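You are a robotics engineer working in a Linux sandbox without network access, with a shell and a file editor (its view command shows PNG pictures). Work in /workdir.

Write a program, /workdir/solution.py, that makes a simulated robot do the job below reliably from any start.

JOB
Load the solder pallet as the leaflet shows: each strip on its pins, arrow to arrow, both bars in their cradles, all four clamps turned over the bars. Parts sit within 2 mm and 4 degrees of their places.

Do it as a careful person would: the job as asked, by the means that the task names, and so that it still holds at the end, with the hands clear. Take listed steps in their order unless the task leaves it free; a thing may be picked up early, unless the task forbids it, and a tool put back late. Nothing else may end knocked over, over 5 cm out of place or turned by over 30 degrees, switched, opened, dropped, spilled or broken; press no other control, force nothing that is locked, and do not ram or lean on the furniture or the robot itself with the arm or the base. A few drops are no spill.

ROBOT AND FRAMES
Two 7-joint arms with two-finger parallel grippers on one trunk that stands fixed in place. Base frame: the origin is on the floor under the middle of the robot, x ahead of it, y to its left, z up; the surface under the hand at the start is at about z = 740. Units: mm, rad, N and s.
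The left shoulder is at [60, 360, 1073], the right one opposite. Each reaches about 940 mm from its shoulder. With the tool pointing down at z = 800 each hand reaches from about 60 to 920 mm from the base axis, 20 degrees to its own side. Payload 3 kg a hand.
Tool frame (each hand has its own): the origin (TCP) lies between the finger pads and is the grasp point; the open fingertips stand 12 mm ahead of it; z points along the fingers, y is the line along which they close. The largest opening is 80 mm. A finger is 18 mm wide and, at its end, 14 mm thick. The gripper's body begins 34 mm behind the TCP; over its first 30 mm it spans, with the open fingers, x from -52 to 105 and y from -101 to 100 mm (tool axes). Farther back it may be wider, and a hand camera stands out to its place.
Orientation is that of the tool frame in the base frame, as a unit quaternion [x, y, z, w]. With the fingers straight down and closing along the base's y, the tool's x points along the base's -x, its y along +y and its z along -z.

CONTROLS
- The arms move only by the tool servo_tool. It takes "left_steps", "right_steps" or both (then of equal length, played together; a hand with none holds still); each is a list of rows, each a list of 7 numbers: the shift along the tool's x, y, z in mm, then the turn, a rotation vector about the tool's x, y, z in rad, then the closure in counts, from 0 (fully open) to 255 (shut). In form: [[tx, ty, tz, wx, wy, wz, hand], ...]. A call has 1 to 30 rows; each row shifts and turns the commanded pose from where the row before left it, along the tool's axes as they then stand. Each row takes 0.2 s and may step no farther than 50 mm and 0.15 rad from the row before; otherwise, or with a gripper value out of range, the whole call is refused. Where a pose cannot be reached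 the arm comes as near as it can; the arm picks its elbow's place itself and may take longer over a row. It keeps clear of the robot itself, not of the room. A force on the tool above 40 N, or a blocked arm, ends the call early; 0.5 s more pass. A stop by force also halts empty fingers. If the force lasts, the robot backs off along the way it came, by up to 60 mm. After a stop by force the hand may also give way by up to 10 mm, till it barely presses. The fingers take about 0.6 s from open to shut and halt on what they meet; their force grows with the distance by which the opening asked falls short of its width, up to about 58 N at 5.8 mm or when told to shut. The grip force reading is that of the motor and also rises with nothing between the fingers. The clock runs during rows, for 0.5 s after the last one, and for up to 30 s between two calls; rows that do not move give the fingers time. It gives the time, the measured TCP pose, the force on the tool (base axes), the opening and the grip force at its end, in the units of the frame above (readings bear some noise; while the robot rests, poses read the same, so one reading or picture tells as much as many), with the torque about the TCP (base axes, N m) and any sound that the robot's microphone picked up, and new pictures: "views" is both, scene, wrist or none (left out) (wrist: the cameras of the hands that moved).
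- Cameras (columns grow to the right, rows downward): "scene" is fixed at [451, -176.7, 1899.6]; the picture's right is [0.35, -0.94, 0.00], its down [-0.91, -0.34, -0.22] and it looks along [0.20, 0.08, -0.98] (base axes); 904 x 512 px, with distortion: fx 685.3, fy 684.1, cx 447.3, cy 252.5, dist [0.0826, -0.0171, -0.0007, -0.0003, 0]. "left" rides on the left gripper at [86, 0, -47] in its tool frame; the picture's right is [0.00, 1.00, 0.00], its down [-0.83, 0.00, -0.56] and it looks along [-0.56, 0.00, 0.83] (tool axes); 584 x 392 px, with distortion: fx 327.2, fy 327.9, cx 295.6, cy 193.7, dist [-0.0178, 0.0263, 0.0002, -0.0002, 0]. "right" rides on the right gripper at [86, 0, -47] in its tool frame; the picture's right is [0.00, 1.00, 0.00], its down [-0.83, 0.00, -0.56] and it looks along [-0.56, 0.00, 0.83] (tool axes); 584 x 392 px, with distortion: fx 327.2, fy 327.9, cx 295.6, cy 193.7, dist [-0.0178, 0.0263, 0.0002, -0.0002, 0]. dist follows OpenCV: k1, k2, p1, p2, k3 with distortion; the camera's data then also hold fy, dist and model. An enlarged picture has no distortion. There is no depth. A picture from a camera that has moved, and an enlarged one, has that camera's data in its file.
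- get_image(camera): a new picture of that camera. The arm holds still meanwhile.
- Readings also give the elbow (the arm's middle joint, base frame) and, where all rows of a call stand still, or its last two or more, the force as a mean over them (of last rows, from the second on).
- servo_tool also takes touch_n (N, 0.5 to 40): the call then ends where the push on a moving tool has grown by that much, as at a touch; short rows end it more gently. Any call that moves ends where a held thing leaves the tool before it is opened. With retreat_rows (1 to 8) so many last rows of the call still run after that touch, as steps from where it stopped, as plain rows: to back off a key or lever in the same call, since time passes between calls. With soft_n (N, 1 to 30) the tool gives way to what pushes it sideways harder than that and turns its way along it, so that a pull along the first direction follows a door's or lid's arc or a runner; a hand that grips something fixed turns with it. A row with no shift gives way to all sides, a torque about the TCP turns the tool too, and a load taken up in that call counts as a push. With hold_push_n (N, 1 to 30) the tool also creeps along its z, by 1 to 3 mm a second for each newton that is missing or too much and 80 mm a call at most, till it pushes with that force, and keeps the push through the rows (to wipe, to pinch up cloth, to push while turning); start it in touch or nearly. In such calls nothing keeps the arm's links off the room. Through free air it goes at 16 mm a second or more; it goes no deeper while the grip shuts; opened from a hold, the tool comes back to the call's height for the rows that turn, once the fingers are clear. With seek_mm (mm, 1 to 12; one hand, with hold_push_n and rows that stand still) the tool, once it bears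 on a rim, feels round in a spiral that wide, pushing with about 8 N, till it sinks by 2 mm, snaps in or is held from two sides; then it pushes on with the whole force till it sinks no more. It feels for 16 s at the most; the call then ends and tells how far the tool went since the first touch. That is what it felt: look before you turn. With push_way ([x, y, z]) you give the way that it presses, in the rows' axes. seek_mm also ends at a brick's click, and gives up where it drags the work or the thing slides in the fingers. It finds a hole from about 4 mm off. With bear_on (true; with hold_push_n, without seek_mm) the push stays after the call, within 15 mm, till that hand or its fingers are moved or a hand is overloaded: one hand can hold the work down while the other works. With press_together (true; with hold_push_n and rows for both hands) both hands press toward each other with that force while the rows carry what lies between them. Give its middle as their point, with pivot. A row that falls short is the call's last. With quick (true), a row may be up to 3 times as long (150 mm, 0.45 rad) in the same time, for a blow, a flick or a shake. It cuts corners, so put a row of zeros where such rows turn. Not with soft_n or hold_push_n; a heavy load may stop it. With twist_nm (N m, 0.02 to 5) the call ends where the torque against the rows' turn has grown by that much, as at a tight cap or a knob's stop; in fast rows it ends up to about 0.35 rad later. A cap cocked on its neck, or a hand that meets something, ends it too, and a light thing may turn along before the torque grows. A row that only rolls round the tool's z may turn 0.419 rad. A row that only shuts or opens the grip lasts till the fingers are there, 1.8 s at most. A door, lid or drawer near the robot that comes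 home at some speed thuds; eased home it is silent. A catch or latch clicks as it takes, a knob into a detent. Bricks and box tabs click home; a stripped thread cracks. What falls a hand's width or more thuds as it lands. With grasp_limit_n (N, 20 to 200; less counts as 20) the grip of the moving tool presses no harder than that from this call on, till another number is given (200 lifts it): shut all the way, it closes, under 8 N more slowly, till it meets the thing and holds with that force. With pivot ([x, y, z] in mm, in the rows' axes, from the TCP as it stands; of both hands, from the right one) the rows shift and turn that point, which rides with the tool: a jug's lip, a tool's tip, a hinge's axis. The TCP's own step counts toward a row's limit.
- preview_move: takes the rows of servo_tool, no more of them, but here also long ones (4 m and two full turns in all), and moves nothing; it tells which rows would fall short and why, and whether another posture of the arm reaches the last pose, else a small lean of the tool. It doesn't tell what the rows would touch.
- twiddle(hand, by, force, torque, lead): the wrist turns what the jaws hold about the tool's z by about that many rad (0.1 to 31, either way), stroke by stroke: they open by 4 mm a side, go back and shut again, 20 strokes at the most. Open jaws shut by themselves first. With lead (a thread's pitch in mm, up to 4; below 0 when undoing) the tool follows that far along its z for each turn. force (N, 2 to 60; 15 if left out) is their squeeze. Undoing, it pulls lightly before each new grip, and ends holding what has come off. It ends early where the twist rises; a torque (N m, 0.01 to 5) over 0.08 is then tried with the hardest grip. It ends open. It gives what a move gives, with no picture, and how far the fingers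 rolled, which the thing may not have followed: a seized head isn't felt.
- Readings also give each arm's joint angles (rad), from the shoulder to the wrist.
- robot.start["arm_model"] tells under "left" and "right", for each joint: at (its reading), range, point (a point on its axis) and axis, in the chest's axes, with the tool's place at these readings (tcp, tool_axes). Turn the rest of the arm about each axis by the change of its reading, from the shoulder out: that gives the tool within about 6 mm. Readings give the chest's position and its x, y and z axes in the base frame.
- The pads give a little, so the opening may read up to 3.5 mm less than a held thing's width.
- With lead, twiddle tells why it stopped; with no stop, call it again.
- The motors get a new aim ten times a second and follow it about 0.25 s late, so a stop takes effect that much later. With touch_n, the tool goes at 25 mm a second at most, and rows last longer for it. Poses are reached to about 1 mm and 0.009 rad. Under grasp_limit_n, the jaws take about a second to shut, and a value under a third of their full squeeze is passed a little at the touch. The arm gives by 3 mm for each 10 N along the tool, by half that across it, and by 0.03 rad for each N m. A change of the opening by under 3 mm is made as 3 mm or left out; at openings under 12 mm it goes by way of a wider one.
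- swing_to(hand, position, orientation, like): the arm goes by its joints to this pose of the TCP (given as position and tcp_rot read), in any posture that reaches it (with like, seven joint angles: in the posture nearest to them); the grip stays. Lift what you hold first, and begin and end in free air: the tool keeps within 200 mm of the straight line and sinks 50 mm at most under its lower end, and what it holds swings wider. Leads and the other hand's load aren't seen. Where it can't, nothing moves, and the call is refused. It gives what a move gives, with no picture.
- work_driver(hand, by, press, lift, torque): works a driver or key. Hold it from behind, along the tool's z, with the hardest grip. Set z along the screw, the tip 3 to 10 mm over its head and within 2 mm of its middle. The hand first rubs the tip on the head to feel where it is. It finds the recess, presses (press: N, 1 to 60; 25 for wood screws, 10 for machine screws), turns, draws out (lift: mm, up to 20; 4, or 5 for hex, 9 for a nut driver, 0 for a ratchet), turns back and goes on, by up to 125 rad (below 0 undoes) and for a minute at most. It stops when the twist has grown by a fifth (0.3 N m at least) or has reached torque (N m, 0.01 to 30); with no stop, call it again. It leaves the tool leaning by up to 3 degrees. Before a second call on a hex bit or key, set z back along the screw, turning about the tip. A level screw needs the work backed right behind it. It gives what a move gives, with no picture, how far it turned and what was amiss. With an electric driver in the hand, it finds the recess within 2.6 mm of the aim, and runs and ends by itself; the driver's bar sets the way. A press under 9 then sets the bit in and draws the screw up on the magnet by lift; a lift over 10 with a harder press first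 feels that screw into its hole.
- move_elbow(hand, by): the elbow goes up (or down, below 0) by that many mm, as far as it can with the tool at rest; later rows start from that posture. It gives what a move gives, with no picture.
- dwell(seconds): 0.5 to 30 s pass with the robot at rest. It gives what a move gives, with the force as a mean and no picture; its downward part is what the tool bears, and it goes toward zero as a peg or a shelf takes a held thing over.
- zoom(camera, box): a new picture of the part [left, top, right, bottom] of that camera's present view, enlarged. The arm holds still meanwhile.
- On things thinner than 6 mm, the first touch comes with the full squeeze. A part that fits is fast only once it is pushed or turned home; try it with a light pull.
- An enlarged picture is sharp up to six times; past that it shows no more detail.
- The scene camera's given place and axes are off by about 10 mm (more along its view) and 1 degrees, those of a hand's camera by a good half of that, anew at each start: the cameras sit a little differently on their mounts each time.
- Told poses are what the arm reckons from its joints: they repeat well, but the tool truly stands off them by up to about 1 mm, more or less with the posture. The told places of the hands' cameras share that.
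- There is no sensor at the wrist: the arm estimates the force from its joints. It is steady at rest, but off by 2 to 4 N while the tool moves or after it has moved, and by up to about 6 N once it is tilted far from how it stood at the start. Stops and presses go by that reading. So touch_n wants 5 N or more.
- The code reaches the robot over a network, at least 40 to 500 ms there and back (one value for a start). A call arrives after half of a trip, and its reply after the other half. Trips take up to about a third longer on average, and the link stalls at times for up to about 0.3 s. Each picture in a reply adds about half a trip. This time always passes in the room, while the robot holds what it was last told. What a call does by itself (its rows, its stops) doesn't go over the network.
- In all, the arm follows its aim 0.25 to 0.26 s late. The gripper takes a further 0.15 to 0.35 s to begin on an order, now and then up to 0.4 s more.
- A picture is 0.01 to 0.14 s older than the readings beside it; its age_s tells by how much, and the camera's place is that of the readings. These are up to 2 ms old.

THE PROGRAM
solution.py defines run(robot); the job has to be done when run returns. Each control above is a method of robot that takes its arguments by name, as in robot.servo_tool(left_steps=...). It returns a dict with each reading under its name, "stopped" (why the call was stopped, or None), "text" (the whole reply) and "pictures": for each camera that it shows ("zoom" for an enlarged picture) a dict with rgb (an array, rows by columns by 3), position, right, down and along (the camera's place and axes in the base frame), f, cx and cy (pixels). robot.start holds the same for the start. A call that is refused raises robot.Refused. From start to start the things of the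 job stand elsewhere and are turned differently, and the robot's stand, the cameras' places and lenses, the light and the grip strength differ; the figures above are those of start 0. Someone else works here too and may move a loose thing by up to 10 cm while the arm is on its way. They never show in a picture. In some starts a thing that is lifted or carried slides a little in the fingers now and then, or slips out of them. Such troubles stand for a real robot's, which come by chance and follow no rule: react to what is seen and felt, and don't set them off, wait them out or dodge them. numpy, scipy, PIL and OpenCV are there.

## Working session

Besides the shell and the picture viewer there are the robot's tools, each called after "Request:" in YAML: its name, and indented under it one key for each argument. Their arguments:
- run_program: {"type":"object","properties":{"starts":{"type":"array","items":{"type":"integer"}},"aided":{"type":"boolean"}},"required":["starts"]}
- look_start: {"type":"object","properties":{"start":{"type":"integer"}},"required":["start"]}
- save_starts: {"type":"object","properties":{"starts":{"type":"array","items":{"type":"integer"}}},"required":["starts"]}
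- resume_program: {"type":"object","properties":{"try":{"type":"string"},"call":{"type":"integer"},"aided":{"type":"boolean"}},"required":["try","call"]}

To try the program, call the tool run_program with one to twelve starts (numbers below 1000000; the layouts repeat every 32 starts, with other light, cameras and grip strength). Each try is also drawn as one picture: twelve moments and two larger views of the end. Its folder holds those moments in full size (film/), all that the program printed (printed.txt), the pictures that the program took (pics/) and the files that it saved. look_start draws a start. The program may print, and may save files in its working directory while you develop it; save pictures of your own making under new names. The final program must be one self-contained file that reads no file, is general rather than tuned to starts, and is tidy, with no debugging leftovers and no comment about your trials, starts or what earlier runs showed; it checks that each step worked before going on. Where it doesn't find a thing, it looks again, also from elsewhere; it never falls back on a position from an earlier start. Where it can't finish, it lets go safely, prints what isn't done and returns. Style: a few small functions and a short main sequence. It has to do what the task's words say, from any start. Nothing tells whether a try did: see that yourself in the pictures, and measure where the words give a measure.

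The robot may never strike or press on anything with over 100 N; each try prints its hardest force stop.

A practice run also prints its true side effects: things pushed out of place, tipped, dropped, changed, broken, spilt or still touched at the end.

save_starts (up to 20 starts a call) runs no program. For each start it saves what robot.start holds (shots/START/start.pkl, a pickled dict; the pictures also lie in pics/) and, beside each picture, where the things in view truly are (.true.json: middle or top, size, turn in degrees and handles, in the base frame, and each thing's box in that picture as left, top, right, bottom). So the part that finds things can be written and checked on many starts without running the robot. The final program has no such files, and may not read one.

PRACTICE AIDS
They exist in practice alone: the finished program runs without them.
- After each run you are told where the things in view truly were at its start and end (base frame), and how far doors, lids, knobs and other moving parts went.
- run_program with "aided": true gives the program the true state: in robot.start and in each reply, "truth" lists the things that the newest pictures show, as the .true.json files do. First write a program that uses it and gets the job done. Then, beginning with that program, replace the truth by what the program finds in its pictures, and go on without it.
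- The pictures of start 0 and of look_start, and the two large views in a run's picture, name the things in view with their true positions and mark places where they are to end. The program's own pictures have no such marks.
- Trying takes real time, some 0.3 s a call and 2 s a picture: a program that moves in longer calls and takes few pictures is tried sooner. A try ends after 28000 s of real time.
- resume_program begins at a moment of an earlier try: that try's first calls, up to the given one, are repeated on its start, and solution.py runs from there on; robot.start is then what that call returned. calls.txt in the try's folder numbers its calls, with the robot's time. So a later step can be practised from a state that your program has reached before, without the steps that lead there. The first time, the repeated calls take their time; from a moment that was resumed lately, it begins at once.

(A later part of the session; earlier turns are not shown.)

```bash
cd /workdir && cat src/3_vision.py
```

```text
# ---------------------------------------------------------------- seeing

class View:
    """A hand camera's picture, with the camera's corrected pose and white balance."""

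    def __init__(self, picture, tool, width, mount, gains):
        self.lens, self.tool = picture, tool
        self.told = np.eye(4)
        self.told[:3] = np.c_[picture["right"], picture["down"], picture["along"], picture["position"]]
        self.pose = self.told @ frame(*mount)
        self.rgb = cv2.GaussianBlur(picture["rgb"].astype(np.float32), (0, 0), 0.7) * np.float32(gains)
        red, green, blue = cv2.split(self.rgb)
        self.shades = [-(red + green) / 2, self.rgb.min(2), (red + green) / 2 - blue, blue - red, green - red,
                       self.rgb.min(2) - 1.5 * np.ptp(self.rgb, 2), blue]
        self.open = np.pad(np.ones_like(red[2:-2, 2:-2]), 2)
        for side, block in product((1, -1), (box(0, 7.5, 11, 8.5, -9, 13), box(0, 16, 12, 17, -36, -5))):
            finger = self.pixels(apply(tool, (corners(block) + [0, width / 2, 0]) * [1, side, 1]))
            cv2.fillConvexPoly(self.open, cv2.convexHull(np.int32(finger)), 0)

    def pixels(self, points, pose=None):
        local = apply(inv(self.pose if pose is None else pose), points)
        depth = np.maximum(local[..., 2], 1)
        x, y = np.clip(local[..., 0] / depth, -2, 2), np.clip(local[..., 1] / depth, -2, 2)
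        k1, k2, p1, p2 = self.lens["dist"][:4]
        r2 = x * x + y * y
        swell = 1 + k1 * r2 + k2 * r2 * r2
        x, y = (x * swell + 2 * p1 * x * y + p2 * (r2 + 2 * x * x),
                y * swell + 2 * p2 * x * y + p1 * (r2 + 2 * y * y))
        return np.stack([self.lens["f"] * x + self.lens["cx"], self.lens["fy"] * y + self.lens["cy"]], -1)

    def scale(self, points):
        """Pixels to the millimetre at these points."""
        return self.lens["f"] / norm(points - self.pose[:3, 3], axis=-1)

    def silhouette(self, pose, *blocks):
        mask = np.zeros_like(self.open)
        for block in blocks:
            cv2.fillConvexPoly(mask, cv2.convexHull(np.int32(16 * self.pixels(apply(pose, corners(block))))), 1, shift=4)
        return mask * self.open > 0

    def sees(self, points, blockers=()):
        """Which points are in the picture and hidden by neither a finger nor a (pose, box)."""
        seen = sample(self.open, self.pixels(points)[None])[0] > 0.99
        for pose, block in blockers:
            start = apply(inv(pose), points)
            ray = apply(inv(pose), self.pose[:3, 3]) - start
            hits = (block[:, None] + [[[0.2]], [[-0.2]]] - start) / np.where(abs(ray) < 1e-9, 1e-9, ray)
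            seen &= np.maximum(hits.min(0).max(1), 0) > hits.max(0).min(1)
        return seen


def sample(image, pixels):
    pixels = np.float32(pixels)
    return cv2.remap(image, pixels[..., 0], pixels[..., 1], cv2.INTER_LINEAR)


def facing(view, pose, edges):
    return ((apply(inv(pose), view.pose[:3, 3]) - edges[:, :3])[:, :2] * edges[:, 3:5]).sum(1) > 0


def match_edges(view, model, pose, span, blockers=()):
    """For each model edge in sight: its row, the best edge pixel within span, its normal, its step."""
    edges = model.edges[(model.edges[:, 7] == 0) | (span <= 4)].copy()
    edges[:, 2] -= facing(view, pose, edges) * edges[:, 5]
    own = [(pose, block) for block in model.boxes[bool(model.cutouts):]]
    edges = edges[view.sees(apply(pose, edges[:, :3]), own + list(blockers))]
    if len(edges) < 8:
        return None
    outward = np.c_[edges[:, 3:5], np.zeros(len(edges))]
    here, out, along = (view.pixels(apply(pose, edges[:, :3] + step))
                        for step in (0, outward, np.cross(outward, [0, 0, 1])))
    normal = (along - here)[:, ::-1] * [1, -1]
    normal *= (np.sign((normal * (out - here)).sum(1)) / norm(normal, axis=1))[:, None]
    offsets = np.arange(-span - 1.5, span + 1.6, 0.5)
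    line = here[:, None] + offsets[:, None] * normal[:, None]
    profile = np.choose(edges[:, 6:7].astype(int), [sample(shade, line) for shade in view.shades])
    drop = (profile[:, :-4] - profile[:, 4:]) * (sample(view.open, line[:, :-4]) * sample(view.open, line[:, 4:]))
    drop = np.where(edges[:, 6:7] == SHINY, abs(drop), drop)
    offsets, rows = offsets[2:-2], np.arange(len(edges))
    best = (drop * (1 - 0.4 * (offsets / span) ** 2))[:, 1:-1].argmax(1) + 1
    before, peak, after = (drop[rows, best + i] for i in (-1, 0, 1))
    shift = np.clip((after - before) / np.maximum(4 * peak - 2 * before - 2 * after, 1e-3), -1, 1)
    return edges, here + (offsets[best] + shift / 2)[:, None] * normal, normal, peak


def misses(view, matches, pose, camera=None):
    edges, found, normal, step = matches
    return ((view.pixels(apply(pose, edges[:, :3]), camera) - found) * normal).sum(1) * (step > 5)


FLAT = (1e3, 1e3, 1e-3, 1e-5, 1e-5, 10)
LEVEL = (1e3, 1e3, 0.5, 1e-3, 1e-3, 10)
LOOSE = (1e3, 1e3, 10, 0.05, 0.05, 10)
ASKEW = (1e3, 1e3, 10, 0.2, 0.2, 10)
SLID = (20, 1, 5, 1e-5, 1e-5, 1e-5)
SWUNG = (20, 1, 5, 0.005, 0.2, 0.02)


@dataclass
class Fit:
    """A fitted pose, the shares of the outline and of the fine marks in sight that agree with it,
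    the summed contrast of the agreeing edges, and the matches of the agreeing marks."""
    pose: np.ndarray
    outline: float = 0
    detail: float = 0
    evidence: float = 0
    marks: tuple = ((),)

    @property
    def quality(self):
        return self.outline + self.detail

    @property
    def rank(self):
        """For choosing among fits. The outline counts most, as clutter can pass for fine marks."""
        return self.outline ** 4 * (0.5 + self.detail)


def align(view, model, pose, give=FLAT, spans=(8, 5, 3, 2), blockers=()):
    """Fit the model's edges to the picture. give is how freely each of the six axes may change."""
    start, change = pose, np.zeros(6)
    for span in spans:
        matches = match_edges(view, model, pose, span, blockers)
        if matches is None:
            return Fit(pose)
        fine = matches[0][:, 7] > 0

        def errors(change):
            miss = misses(view, matches, start @ frame(*change))
            damping = np.sqrt(np.hypot(1, miss / (0.2 * span)) + abs(miss) / span) * (2 - fine)
            return np.r_[miss / damping, change / give]

        change = least_squares(errors, change, method="lm", x_scale=(1, 1, 1, 0.02, 0.02, 0.02), xtol=1e-4).x
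        pose = start @ frame(*change)
    scale = view.scale(apply(pose, matches[0][:, :3]))
    tolerance = np.clip(0.4 * scale, 1.2, 1.8) + model.bevel * scale * ~fine
    agree = (abs(misses(view, matches, pose)) < tolerance) & (matches[3] > 5)
    shares = [agree[kind].sum() / max(kind.sum(), 20) for kind in (~fine, fine)]
    return Fit(pose, *shares, matches[3][agree].sum(), tuple(m[agree & fine] for m in matches))


def support(view, model, pose):
    """How well the picture's edges lie at the model's fine marks."""
    matches = match_edges(view, model, pose, 1.5)
    if matches is None:
        return 0
    return (np.clip(matches[3], 0, 25) * matches[0][:, 7] / np.hypot(1, misses(view, matches, pose))).sum()


def lengthwise(view, model, pose, reach):
    """The pose, shifted along the part to where its cross edges show best."""
    return max((pose @ frame(x) for x in np.arange(-reach, reach, 0.5)), key=lambda p: support(view, model, p))


def level_grid(xs, ys, z):
    return np.stack(np.broadcast_arrays(xs[:, None], ys, z), -1)


def top_view(view, points):
    """The picture's colours at a level grid of points, and which of them it shows."""
    pixels, ray = view.pixels(points), view.pose[:3, 3] - points
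    steep = norm(ray[..., :2], axis=2) < 1.7 * ray[..., 2]
    return sample(view.rgb, pixels), steep & (sample(view.open, pixels) > 0.99)


def table_like(rgb, table):
    tint = np.log((rgb + 3) / table)
    return (np.ptp(tint, axis=-1) < 0.15) & (tint[..., 1] > -1)


def table_colour(view, table):
    """The table's colour as bright as this picture shows it."""
    bare = view.rgb[table_like(view.rgb, table)]
    return np.median(bare, 0) if len(bare) > 5000 else table


def likeness(rgb, shade, table):
    """From 0 to 1, how much each pixel looks like a thing of this shade rather than the table."""
    red, green, blue = np.moveaxis(rgb + 3, -1, 0)
    light = (red + green) / (table[0] + table[1])
    if shade == DARK:
        return np.clip((0.75 - light) / 0.2, 0, 1)
    if shade == GREY:
        warmth = np.log((red + green) / (2 * blue)) / np.log((table[0] + table[1]) / (2 * table[2]))
        return np.clip((0.8 - abs(warmth)) / 0.35, 0, 1) * np.clip((light - 0.5) / 0.15, 0, 1)
    excess = blue - (red + green) / 2 if shade == BLUE else green - np.maximum(red, blue)
    level = 0.16 if shade == BLUE else 0.06
    mask = np.float32(np.clip(excess / table.mean() / level - 0.5, 0, 1))
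    return cv2.morphologyEx(mask, cv2.MORPH_CLOSE, cv2.getStructuringElement(cv2.MORPH_ELLIPSE, (7, 7)))


def candidates(view, model, table, middle, radius, count):
    """Rough poses on the table where the model's outline matches the colours of the top view."""
    block, pitch = model.boxes[0], 4 if model is PALLET else 2
    reach = pitch * int((norm(block[1, :2]) + 12) / pitch)
    z = TABLE + (12 if model is BAR else block[1, 2])
    steps = np.arange(-radius - reach, radius + reach + 0.1, pitch)
    points = level_grid(middle[0] + steps, middle[1] + steps, z)
    rgb, valid = top_view(view, points)
    look = np.float32((2 * likeness(rgb, model.shade, table) - 1) * valid)
    steps = np.arange(-reach, reach + 0.1, pitch)
    grid = level_grid(steps, steps, 0)
    angles, scores = np.arange(0, 180, 4 if model is BAR else 6) * DEG, []
    for angle in angles:
        local = apply(frame(rz=-angle), grid)[..., :2]

        def within(area, margin=0):
            return ((local > area[0, :2] - margin) & (local < area[1, :2] + margin)).all(-1)

        inside = within(block) & ~np.any([within(c) for c in model.cutouts], axis=0)
        around = within(block, 12) & ~inside & (within(block) | ~within(block, 4))
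        stencil = np.float32(inside / inside.sum() - around / around.sum()) / 2
        scores.append(cv2.matchTemplate(look, stencil, cv2.TM_CCORR))
    best, turn, edge = np.max(scores, 0), np.argmax(scores, 0), reach // pitch
    poses = []
    while len(poses) < count and best.max() > 0.3:
        row, column = np.unravel_index(best.argmax(), best.shape)
        poses.append(frame(*points[row + edge, column + edge, :2], TABLE, rz=angles[turn[row, column]]))
        taken = cv2.boxPoints(((float(column), float(row)), (3.2 * block[1, 1] / pitch + 6, 3 * block[1, 0] / pitch),
                               -angles[turn[row, column]] / DEG))
        cv2.fillConvexPoly(best, np.int32(taken), 0)
    return poses


def arrow_lead(view, pose):
    """Above 0 if a strip's white arrow is at the pose's +x end, below 0 if it is at the other."""
    patch = np.array([(x, y, BOARD[1, 2]) for x in (39.5, 40.5, 41.5) for y in (4.5, 6, 7.5)])
    lead = 0
    for end, sign in ((pose, 1), (pose @ HALF_TURN, -1)):
        arrow, bare = apply(end, patch), apply(end, patch * [1, 0, 1] + [1.5, 13.5, 0])
        sockets = [(end, SOCKETS + [[-1.5, -1, 0], [1.5, 1, 0.5]])]
        seen = view.sees(arrow, sockets) & view.sees(bare, sockets)
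        if seen.sum() >= 3:
            white, plain = (sample(view.shades[WHITE], view.pixels(p[seen])[None]).mean() for p in (arrow, bare))
            lead += sign * (white - plain - 30)
    return lead


def find_pallet(view, middle, radius, guesses=()):
    """The pallet's best fit anywhere near middle, with height and tilt left loose, or None."""
    table = np.percentile(view.rgb.reshape(-1, 3), 70, axis=0)
    fits = [align(view, PALLET, rough @ turn, LOOSE, (16, 10, 6, 3, 2))
            for rough in [*candidates(view, PALLET, table, middle, radius, 2), *guesses] for turn in EITHER_WAY]
    fits = [fit for fit in fits if fit.outline > 0.4 and fit.detail > 0.3 and len(fit.marks[0]) >= 25]
    return max(fits, key=lambda fit: fit.marks[3].sum(), default=None)


def lies_free(view, part, table):
    """Whether the table shows along both sides of the part, as it does not for a print on the leaflet."""
    edges, table = part.model.edges[part.model.edges[:, 7] == 0], table_colour(view, table)
    points = edges[:, :3] + np.c_[5 * edges[:, 3:5], -edges[:, 2] * facing(view, part.pose, edges)]
    points = apply(part.pose, points)
    bare, seen = table_like(sample(view.rgb, view.pixels(points)[None])[0], table), view.sees(points)
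    return all((bare & side).sum() > 0.6 * side.sum() + 2 for side in (seen & (edges[:, 4] == y) for y in (1, -1)))


def on_pallet(pallet, part):
    points = apply(inv(pallet) @ part.pose, footprint(part.model, -3))
    return (abs(points[:, :2]) < PALLET.boxes[0][1, :2]).all(1).any()


def fit_from(view, model, starts, give):
    """The best fit from any of these starts that leaves the part lying on something."""
    spans = (max(8 * view.scale(starts[0][:3, 3]), 6), 5, 3, 2)
    fits = [align(view, model, start, give, spans) for start in starts]
    steepest = (max(model.rolls) + 12) * DEG
    fit = max((fit for fit in fits if fit.pose[2, 2] > np.cos(steepest) and -4 < fit.pose[2, 3] - TABLE < 50),
              key=lambda fit: fit.rank, default=Fit(starts[0]))
    if fit.outline < 0.3:
        return fit
    if model.is_bar:
        starts = [lengthwise(view, model, fit.pose @ frame(x), 10) for x in range(-60, 61, 20)]
        return max((align(view, model, start, give, (3, 2)) for start in starts), key=lambda fit: fit.rank)
    return align(view, model, fit.pose, give, spans) if fit.outline < 0.9 else fit


def fit_flat(view, part, pallet):
    rough = level_pose(part.pose, pallet[2, 3])
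    return Fit(rough) if on_pallet(pallet, part) else fit_from(view, part.model, [rough], FLAT)


def fit_askew(view, part, pallet):
    """Fit a part that may lie on something or lean against it, but cannot reach into the table."""
    model, rough = part.model, level_pose(part.pose, pallet[2, 3])
    ray = view.pose[:3, 3] - apply(rough, [0, 0, 10])
    pitch = 12 / model.boxes[0][1, 0]
    tilts = [(0, 0), (0, pitch), (0, -pitch)] + [(side * roll * DEG, 0) for roll in model.rolls for side in (1, -1)]
    starts = [frame(*ray / ray[2] * height) @ rough @ frame(0, 0, 10, *tilt) @ frame(z=-10)
              for height in (4, 16, 28)[:2 + model.is_bar] for tilt in tilts]
    fit = fit_from(view, model, [part.pose, *starts], ASKEW)
    ends = apply(fit.pose, corners(model.boxes[0]) * [1, 0, 1])
    sunk = max(pallet[2, 3] - ends[:, 2].min(), 0)
    return replace(fit, pose=frame(*ray / ray[2] * sunk) @ fit.pose)


def fit_part(view, model, rough, pallet):
    """(merit, part) for what lies about there; the merit is 0 if it cannot be told for such a part."""
    scale = view.scale(rough[:3, 3])
    close = scale > 1.2
    postures = [Part(model, rough)]
    if close or model.is_bar:
        postures += [Part(OVERTURNED[model], rough @ turn) for turn in EITHER_WAY]
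    for method in (fit_flat, fit_askew) if close else (fit_flat,):
        fit, posture = max(((method(view, part, pallet), part.model) for part in postures),
                           key=lambda option: option[0].rank)
        if fit.outline > 0.92 and fit.detail > (0.4 if model.is_bar else 0.8):
            break
    least_outline, least_detail = (0.87, 0.35) if model.is_bar else (0.78, 0.6) if close else (0.6, 0)
    if fit.outline < least_outline or fit.detail < least_detail:
        return 0, Part(model, rough)
    backwards = posture in (BLUE_STRIP, GREEN_STRIP) and arrow_lead(view, fit.pose) < 0
    in_sight = view.sees(apply(fit.pose, posture.edges[:, :3])).mean()
    return fit.rank * in_sight * scale, Part(posture, fit.pose @ HALF_TURN if backwards else fit.pose)


def find_held(view, model, expected):
    """The pose of the part in the fingers, which may have slid or swung there, or None."""
    if model.is_bar:
        starts = [lengthwise(view, model, expected @ frame(z=-z), 8) for z in range(8)]
        fit = align(view, model, max(starts, key=lambda start: support(view, model, start)), SLID, (3, 2))
        slide = apply(inv(expected), fit.pose[:3, 3])
        return expected @ frame(*slide * (abs(slide) > (1.5, 0, 1.5))) if fit.quality > 0.9 else None
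    starts = [view.tool @ frame(x=slide, ry=swing * DEG) @ inv(view.tool) @ expected
              for slide, swing in product((0, -6, 6), (0, -12, 12))]
    fits = [align(view, model, start, SWUNG, (20, 10, 4, 2)) for start in starts]
    fits += [align(view, model, expected @ frame(z=z), SWUNG, (4, 3, 2)) for z in (0, -2, -4)]
    best = max(fits, key=lambda fit: fit.evidence)
    return best.pose if best.outline > 0.6 else None
```

```bash
cd /workdir && cat src/4_arm.py src/5_bench.py
```

```text
# ---------------------------------------------------------------- one arm

UPPER_ARM, FOREARM, WRIST_OFFSET, WRIST_LENGTH = 326.6, 392.8, 88, 207
MAX_STRETCH, MAX_ROLL = 712, 150 * DEG
PLAY = 8.5
CAMERA = frame(86, 0, -47, ry=-34.2 * DEG)
# Points on the gripper's body and camera that come nearest to things, in the tool frame.
HAND = np.vstack([underside(box(0, 0, 33, 102, -34, 0), 14), underside(box(85, 0, 12, 16, -37, 0), 12),
                  corners(box(27, 0, 79, 16, -100, -55)), corners(box(0, 0, 33, 102, -100, -60))])


def fingers(opening):
    right = np.vstack([underside(box(0, 7.5, 9, 7.5, 12, 0), 8), underside(box(0, 20, 10, 6, -8, 0), 10)])
    right[:, 1] += opening / 2
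    return np.vstack([right, right * [1, -1, 1]])


class Arm:
    """Moves one hand along straight lines. aim is the commanded pose, pose the measured one."""

    def __init__(self, robot, hand):
        self.robot, self.hand, self.side = robot, hand, 1 if hand == "left" else -1
        self.shoulder = np.add(robot.start["chest position"], robot.start["arm_model"][hand]["point"][0])
        self.porch, self.rest = (frame(380, self.side * y, 1050) @ DOWN for y in (230, 430))
        self.mount, self.gains, self.table = np.zeros(6), np.ones(3), None
        self.read(robot.start)
        self.aim, self.opening = self.pose, 80
        self.held, self.grasp, self.span = None, None, None

    def read(self, reply):
        turn = Rotation.from_quat(reply[self.hand + "_tcp_rot"]).as_rotvec()
        self.pose = frame(*reply[self.hand + "_position"], *turn)
        self.width, self.joints = reply[self.hand + "_width"], reply[self.hand + "_joint angles"]

    def look(self):
        picture = self.robot.get_image(camera=self.hand)["pictures"][self.hand]
        return View(picture, self.pose, self.width, self.mount, self.gains)

    def bearing(self, pose):
        return np.arctan2(pose[1, 3] - self.shoulder[1], pose[0, 3] - self.shoulder[0])

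    def split(self, pose):
        """Place, lean and yaw of a tool pose; the yaw is the one within the last joint's range."""
        axis = np.cross([0, 0, -1], pose[:3, 2])
        lean = axis * np.arctan2(norm(axis), -pose[2, 2]) / max(norm(axis), 1e-9)
        middle = self.bearing(pose) - self.side * 45 * DEG
        return np.r_[pose[:3, 3], lean[:2], middle + wrap(heading(frame(0, 0, 0, *-lean) @ pose @ DOWN) - middle)]

    def stretch(self, pose):
        """How far from the shoulder the wrist has to be."""
        reach = pose[:3, 3] - WRIST_LENGTH * pose[:3, 2] - self.shoulder
        along = reach @ pose[:3, 2]
        return np.hypot(np.sqrt(reach @ reach - along ** 2) - WRIST_OFFSET, along)

    def reaches(self, pose, slack=0):
        stretch, bearing = self.stretch(pose), self.bearing(pose)
        outward = max(pose[0, 2] * np.cos(bearing) + pose[1, 2] * np.sin(bearing), 0)
        return (260 + 500 * outward - slack < stretch < MAX_STRETCH + slack and self.side * pose[1, 3] > -260 - slack
                and abs(self.split(pose)[5] - bearing + self.side * 45 * DEG) < MAX_ROLL + slack * DEG)

    def shape(self):
        """The low points of the hand and of what it holds, in the tool frame."""
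        points = [HAND, fingers(max(self.width, self.opening))]
        if self.held is not None:
            points.append(apply(inv(self.grasp), footprint(self.held, 0)))
        return np.vstack(points)

    def path(self, stops, step):
        poses = [stops[0]]
        for start, end in zip(stops, stops[1:]):
            start, end = self.split(start), self.split(end)
            count = int(max(norm((end - start)[:3]) / step, norm((end - start)[3:]) / 0.12)) + 1
            poses += [frame(*q[:5]) @ frame(rz=q[5]) @ DOWN for q in np.linspace(start, end, count + 1)[1:]]
        return poses

    def move(self, *stops, step=45, opening=None, **options):
        """Go through the stops; False if the arm was stopped or ended far from the last one."""
        self.opening = self.opening if opening is None else opening
        poses = self.path([self.aim, *stops, stops[-1]], step)
        rows = [[*map(float, unframe(inv(a) @ b)), 255 * (1 - self.opening / 80)] for a, b in zip(poses, poses[1:])]
        for first in range(0, len(rows), 30):
            reply = self.robot.servo_tool(**{self.hand + "_steps": rows[first:first + 30]}, **options)
            self.read(reply)
            if reply["stopped"]:
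                break
        miss = unframe(inv(stops[-1]) @ self.pose)
        arrived = not reply["stopped"] and norm(miss[:3]) < 7 and norm(miss[3:]) < 5 * DEG
        self.aim = stops[-1] if arrived else self.pose
        return arrived

    def resting(self):
        return apart(self.pose, self.rest) < 30

    def unwind(self):
        """At rest, bring the elbow back over the shoulder; it drifts round as the hand goes to and fro."""
        turn = Rotation.from_matrix(self.rest[:3, :3]).as_quat()
        with suppress(self.robot.Refused):
            self.read(self.robot.swing_to(hand=self.hand, position=self.rest[:3, 3].tolist(), orientation=turn.tolist(),
                                          like=[0, -0.7, 0, 2.8, 0, 1.1, 0]))
            self.aim = self.pose

    def approach(self, goal, *heights):
        """Sink in stages to just over the goal, taking up the arm's own error at each."""
        for height in heights:
            self.aim = self.pose
            if not self.move(raised(goal, height), step=10, touch_n=18):
                return

    def jaws(self, opening):
        self.opening = opening
        self.read(self.robot.servo_tool(**{self.hand + "_steps": [[0, 0, 0, 0, 0, 0, 255 * (1 - opening / 80)]]}))

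    def lower(self, goal, step, force=10):
        """Go down gently; returns how far above the goal the hand has ended."""
        self.aim = self.pose
        self.move(raised(goal, self.pose[2, 3] - goal[2, 3] - step), goal, step=step, touch_n=force)
        return self.pose[2, 3] - goal[2, 3]

    def rise(self, height):
        self.move(raised(self.aim, height), step=12)

    def grip(self, model, grasp, span):
        """Shut the fingers on a part; grasp is the tool's pose in its frame. Opens again after a miss."""
        self.jaws(0)
        self.held, self.grasp, self.span = model, grasp, span
        if not self.has_part():
            self.jaws(span + PLAY)

    def let_go(self, play):
        self.jaws(min(self.span + play, 80))
        self.held = None

    def has_part(self):
        if self.held is not None and abs(self.span - 1 - self.width) > 2.5:
            self.held = None
        return self.held is not None


# ---------------------------------------------------------------- the bench and the way over it

# From the pallet's middle: how far the free room extends sideways and backwards, and the lane in front.
BENCH_HALF_WIDTH, BENCH_DEPTH, LANE = 640, 285, -170
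CELL = 3
CELLS = level_grid(np.arange(150, 1300, CELL), np.arange(-1000, 800, CELL), TABLE)


class Unfinished(Exception):
    """The job cannot be carried on."""


def cell_of(points):
    index = np.rint((points[..., :2] - CELLS[0, 0, :2]) / CELL).astype(int)
    return np.clip(index, 0, np.array(CELLS.shape[:2]) - 1)


def lookup(layer, points):
    return layer[tuple(cell_of(points).T)]


def paint(layer, pose, block, margin):
    """Raise the layer to the box's top, over its footprint and a margin around it."""
    points = apply(pose, corners(block + [[-margin, -margin, 0], [margin, margin, 0]]))
    mask = cv2.fillConvexPoly(np.zeros(layer.shape, np.uint8), cv2.convexHull(np.int32(cell_of(points)[:, ::-1])), 1)
    np.maximum(layer, points[:, 2].max(), out=layer, where=mask > 0)


def clearance(heights, pose, points):
    points = apply(pose, points)
    return (points[:, 2] - lookup(heights, points)).min()


class Bench:
    """What is known of the table: the pallet's pose, the loose parts and the filled seats."""

    def __init__(self, robot):
        self.arms = [Arm(robot, "right"), Arm(robot, "left")]
        self.pallet, self.loose, self.filled, self.shut = None, [], set(), set()
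        self.seen, self.bare = np.zeros((2, *CELLS.shape[:2]), bool)
        self.backdrop = np.full(CELLS.shape[:2], TABLE)

    def missing(self):
        """The kinds of part that are needed and not known to lie anywhere."""
        needed = Counter(seat.model for seat in SEATS if seat not in self.filled)
        return list(needed - Counter(UPRIGHT[part.model.name] for part in self.loose))

    def lacks(self, part):
        return UPRIGHT[part.model.name] in self.missing() and not any(known.covers(part.pose) for known in self.loose)

    def note(self, sightings):
        """Take the best of the (merit, part) sightings for the missing parts."""
        for merit, part in sorted(sightings, key=lambda sighting: -sighting[0]):
            if merit and self.lacks(part):
                self.loose.append(part)

    def loaded(self, without=None):
        return [(self.pallet @ seat.pose, block) for seat in self.filled if seat is not without
                for block in seat.model.boxes]

    def solids(self, without=None):
        loose = [(part.pose, block) for part in self.loose if part is not without for block in part.model.boxes]
        return loose + self.loaded() + [(self.pallet, block) for block in PALLET.boxes + PINS]

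    def heights(self, without=None, margin=3):
        """The top of everything but one part, for each cell. Anything may stand beside the bench."""
        layer = self.backdrop.copy()
        if self.pallet is not None:
            layer[abs(CELLS[..., 1] - self.pallet[1, 3]) > BENCH_HALF_WIDTH] = TABLE + 600
            for pose, block in self.solids(without):
                paint(layer, pose, block, margin)
        return layer


def routes(bench, arm, goal):
    """Stops on ways to the goal, best first. A part goes low, so that it cannot fall far, and round the clamps."""
    start, shape = arm.porch if arm.resting() else arm.aim, arm.shape()

    def above(pose, level, pull=0):
        inward = frame(rz=arm.bearing(pose))[:2, 0] * -min(pull, max(arm.stretch(pose) - 450, 0))
        return frame(*inward, max(TABLE + level - apply(pose, shape)[:, 2].min(), 0)) @ pose

    if arm.held is not None and apart(start, goal) > 40:
        gates = [frame(min(bench.pallet[0, 3] + LANE - pose[0, 3], 0)) @ pose for pose in (start, goal)]
        for detour in ([], gates[1:], gates):
            if all(map(arm.reaches, detour)):
                yield [above(pose, 28) for pose in (start, *detour, goal)]
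    for level, pull in product((62, 120, 200), (0, 80, 160, 240)):
        yield [above(start, level), above(start, level, pull), above(goal, level, pull), above(goal, level)]


def travel(bench, arm, goal, opening=None):
    """Go up, over everything and down to the goal. The other arm, and a twisted one, first go to rest."""
    for each in bench.arms if goal is not arm.rest else ():
        if abs(each.joints[0]) > 1.3 or each is not arm and not each.resting():
            travel(bench, each, each.rest)
    arm.opening = arm.opening if opening is None else opening
    heights, shape = bench.heights(), arm.shape()
    for stops in routes(bench, arm, arm.porch if goal is arm.rest else goal):
        if all(arm.stretch(pose) < MAX_STRETCH + 5 and clearance(heights, pose, shape) > 5
               for pose in arm.path(stops, 20)[1:-1]):
            break
    arrived = arm.move(*stops, goal, step=45 if arm.held is None else 35)
    if goal is arm.rest:
        arm.unwind()
    return arrived


def vantage(bench, arm, target, height, turn=0, pitch=10):
    """A pose from which the camera faces the target from this height, near this turn and pitch."""
    heights = bench.heights()
    choices = product(range(-180, 181, 15), range(-35, 31, 5), (0, 60, 120))
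    for t, p, back in sorted(choices, key=lambda c: abs(c[0] - turn) + 3 * abs(c[1] - pitch) + 2 * c[2]):
        bearing = frame(rz=arm.bearing(target))
        pose = bearing @ frame(rz=t * DEG) @ DOWN @ frame(ry=p * DEG)
        camera = pose @ CAMERA
        pose[:3, 3] = target[:3, 3] + camera[:3, 2] * height / camera[2, 2] - camera[:3, 3] - back * bearing[:3, 0]
        if arm.reaches(pose, -8) and clearance(heights, pose, np.vstack([HAND, fingers(80)])) > 25:
            return pose
    return None


def look_at(bench, arm, target, height, turn=0, pitch=10):
    pose = vantage(bench, arm, target, height, turn, pitch)
    if pose is not None:
        travel(bench, arm, pose, opening=80)
    return arm.look()


def free_arm(bench, pose):
    return min(bench.arms, key=lambda arm: (arm.held is not None, norm(pose[:2, 3] - arm.shoulder[:2])))


# ---------------------------------------------------------------- looking around

def search_pallet(bench):
    """Look for the pallet where it was last seen, then all over the table."""
    places = [frame(x, y, TABLE) for x in (680, 520) for y in (-150, 200, -450)]
    for place in ([] if bench.pallet is None else [bench.pallet]) + places:
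        view = look_at(bench, free_arm(bench, place), place, 380)
        fit = find_pallet(view, place[:2, 3], 320)
        if fit:
            bench.pallet = level_pose(fit.pose, TABLE if bench.pallet is None else bench.pallet[2, 3])
            return view
    raise Unfinished("the pallet was not found")


def track_pallet(bench, view, blockers=()):
    """The pallet's pose as this picture shows it and its strips, or None if it is not where it was."""
    strips = [seat.model.edges + np.pad(seat.pose[:3, 3], (0, 5)) for seat in bench.filled if seat.model is not BAR]
    model = replace(PALLET, edges=np.vstack([PALLET.edges, *strips]))
    fits = [align(view, model, bench.pallet, LEVEL, spans, bench.loaded() + list(blockers))
            for spans in ((4, 3, 2), (12, 6, 3, 2))]
    fit = max(fits, key=lambda fit: fit.evidence)
    if fit.detail < 0.5 or fit.quality < 1.0:
        return None
    bench.pallet = level_pose(fit.pose, bench.pallet[2, 3])
    return fit.pose


def is_at(model, pose, goal, tolerance):
    points = corners(model.boxes[0])
    miss = apply(pose, points) - apply(goal, points)
    return norm(miss[:, :2], axis=1).max() < tolerance and abs(miss[:, 2]).max() < tolerance + 1.2


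def is_seated(bench, view, pallet, seat):
    """Whether the picture shows a part of the right kind lying in this seat."""
    goal = pallet @ seat.pose
    fit = align(view, seat.model, goal, FLAT if seat.model is BAR else ASKEW, (4, 3, 2), bench.loaded(without=seat))
    return fit.outline > 0.6 and fit.detail > 0.4 and is_at(seat.model, fit.pose, goal, 1.8)


def check_seats(bench):
    """Look at each row of the pallet, twice if a part seems to be gone, and note the filled seats."""
    search_pallet(bench)
    for row in ROWS:
        seats, seated = [seat for seat in SEATS[::-1] if seat.pose[0, 3] == row], set()
        for turn in (0, 60):
            place = bench.pallet @ frame(row)
            arm = free_arm(bench, place)
            view = look_at(bench, arm, place, 190, turn * arm.side, pitch=20)
            pallet = track_pallet(bench, view)
            for seat in seats if pallet is not None else ():
                if is_seated(bench, view, pallet, seat):
                    seated.add(seat)
                    bench.filled.add(seat)
            gone = bench.filled.intersection(seats) - seated
            if pallet is not None and not gone:
                break
        if pallet is not None:
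            bench.filled -= gone


def calibrate(bench, arm):
    """Find the camera's true mount and white balance from several views of the empty pallet."""
    for _ in range(3):
        sights = []
        for height, turn, pitch in ((230, 0, 25), (200, 75 * arm.side, 10), (170, 0, -10),
                                    (200, -70 * arm.side, 10), (230, -150 * arm.side, 20), (170, -20 * arm.side, 10)):
            view = look_at(bench, arm, bench.pallet, height, turn, pitch)
            fit = find_pallet(view, bench.pallet[:2, 3], 140, [bench.pallet])
            if fit:
                sights.append((view, fit.marks, fit.pose))
        sights = [sight for sight in sights if apart(sight[2], sights[-1][2]) < 30]
        if len(sights) >= 4 and fit_mount(bench, arm, sights) < 1.0:
            view = sights[0][0]
            plate, table = (np.median(sample(view.rgb, view.pixels(apply(sights[0][2], [points])))[0], 0)
                            for points in ([(x, y, PLATE) for x in (-25, 0, 25) for y in (-120, -100, 100, 120)],
                                           [(x + dx, y, 0) for x in ROWS for dx in (-12, 0) for y in COLUMNS]))
            arm.gains = plate.mean() / plate
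            arm.table = table * arm.gains
            return
        search_pallet(bench)
    raise Unfinished(f"the {arm.hand} camera could not be calibrated")


def fit_mount(bench, arm, sights):
    """Fit the mount and the pallet's pose to the views' marks; returns the error in pixels."""
    start = level_pose(sights[-1][2], bench.pallet[2, 3])
    give = np.array([10, 10, 15, 0.03, 0.03, 0.03, 1e3, 1e3, 0.5, 0.002, 0.002, 10])

    def errors(x):
        return np.concatenate([misses(view, marks, start @ frame(*x[6:]), view.told @ frame(*x[:6])) * 0.3
                               for view, marks, _ in sights] + [x / give])

    fit = least_squares(errors, np.zeros(12), x_scale=give.clip(0, 1))
    error = fit.fun[:-12].std() / 0.3
    if error < 1.0:
        pallet = start @ frame(*fit.x[6:])
        arm.mount, bench.pallet = fit.x[:6], level_pose(pallet, pallet[2, 3])
    return error


def loose_parts(bench, arm, view, model, place, radius, guesses=()):
    """(merit, part) for all that looks like this kind of part, near the place and not in a filled seat."""
    seats = [view.silhouette(bench.pallet @ seat.pose, *model.boxes) for seat in bench.filled if seat.model is model]

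    def seated(part):
        shape = view.silhouette(part.pose, *part.model.boxes)
        return any((shape & seat).sum() > 0.7 * shape.sum() for seat in seats)

    roughs = candidates(view, model, table_colour(view, arm.table), place[:2, 3], radius, 6) + list(guesses)
    fits = [fit_part(view, model, rough, bench.pallet) for rough in roughs if not seated(Part(model, rough))]
    return [(merit, part) for merit, part in fits if not seated(part)]


def in_the_open(bench, part):
    """Whether mostly table or pallet surrounds the part, as it does not for a print on the leaflet."""
    half = part.model.boxes[0][1, :2]
    around = footprint(part.model, 28)
    around = apply(level_pose(part.pose, TABLE), around[(abs(around[:, :2]) > half + 12).any(1)])
    over_pallet = (abs(apply(inv(bench.pallet), around)[:, :2]) < PALLET.boxes[0][1, :2] + 5).all(1)
    return (lookup(bench.bare, around) | over_pallet).mean() > 0.65


def sweep(bench, views):
    """Look over the table from above. Notes the parts that lie free; returns all that may be a part."""
    sightings = []
    for x, y, height in views:
        arm, place = bench.arms[y > 0], bench.pallet @ frame(x, y)
        view = look_at(bench, arm, place, height)
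        rgb, valid = top_view(view, CELLS)
        bench.seen |= valid
        bench.bare |= (valid & table_like(rgb, table_colour(view, arm.table))
                       & (CELLS[..., 0] < bench.pallet[0, 3] + BENCH_DEPTH))
        sightings += [(merit * lies_free(view, part, arm.table), part) for model in bench.missing()
                      for merit, part in loose_parts(bench, arm, view, model, place, 380)]
    bench.note(sightings)
    map_backdrop(bench)
    return [part for _, part in sightings]


def inspect(bench, suspects, turn):
    """Look from close by at what may be a missing part that has fallen on the pallet, against something or over."""
    visited = []
    for part in sorted(suspects, key=lambda part: apart(part.pose, bench.pallet)):
        if (bench.lacks(part) and in_the_open(bench, part)
                and not any(other.model is part.model and apart(other.pose, part.pose) < 30 for other in visited)):
            visited.append(part)
            arm = free_arm(bench, part.pose)
            view = look_at(bench, arm, part.pose, 180, turn * arm.side, pitch=20)
            sightings = loose_parts(bench, arm, view, UPRIGHT[part.model.name], part.pose, 130, [part.pose])
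            bench.note([sighting for sighting in sightings if in_the_open(bench, sighting[1])])
            map_backdrop(bench)


def survey(bench):
    """Find the loose parts, the bare table and what stands behind the pallet; look harder while one is missing."""
    check_seats(bench)
    bench.loose, bench.seen[:], bench.bare[:] = [], False, False
    wide = [(0, y, 400) for y in (-350, -120, 120, 350)]
    near = [(x, y, 300) for y in (440, 240, 50, -50, -240, -440) for x in (-130, 130)]
    for views, turn in ((wide, 0), (near, 70)):
        inspect(bench, sweep(bench, views), turn)
        if not bench.missing():
            return


def map_backdrop(bench):
    """Take whatever is behind the pallet, and neither table nor part, to rise like the leaflet."""
    known = np.zeros(CELLS.shape[:2])
    for pose, block in bench.solids():
        paint(known, pose, block, 14)
    behind = CELLS[..., 0] > bench.pallet[0, 3] + 125
    standing = np.uint8(bench.seen & ~bench.bare & behind & (known == 0))
    standing = cv2.morphologyEx(standing, cv2.MORPH_OPEN, np.ones((9, 9)))
    depth = np.maximum.accumulate(cv2.dilate(standing, np.ones((1, 7))), 0).cumsum(0) * CELL
    bench.backdrop = TABLE + np.minimum(2.0 * depth, 280)
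```

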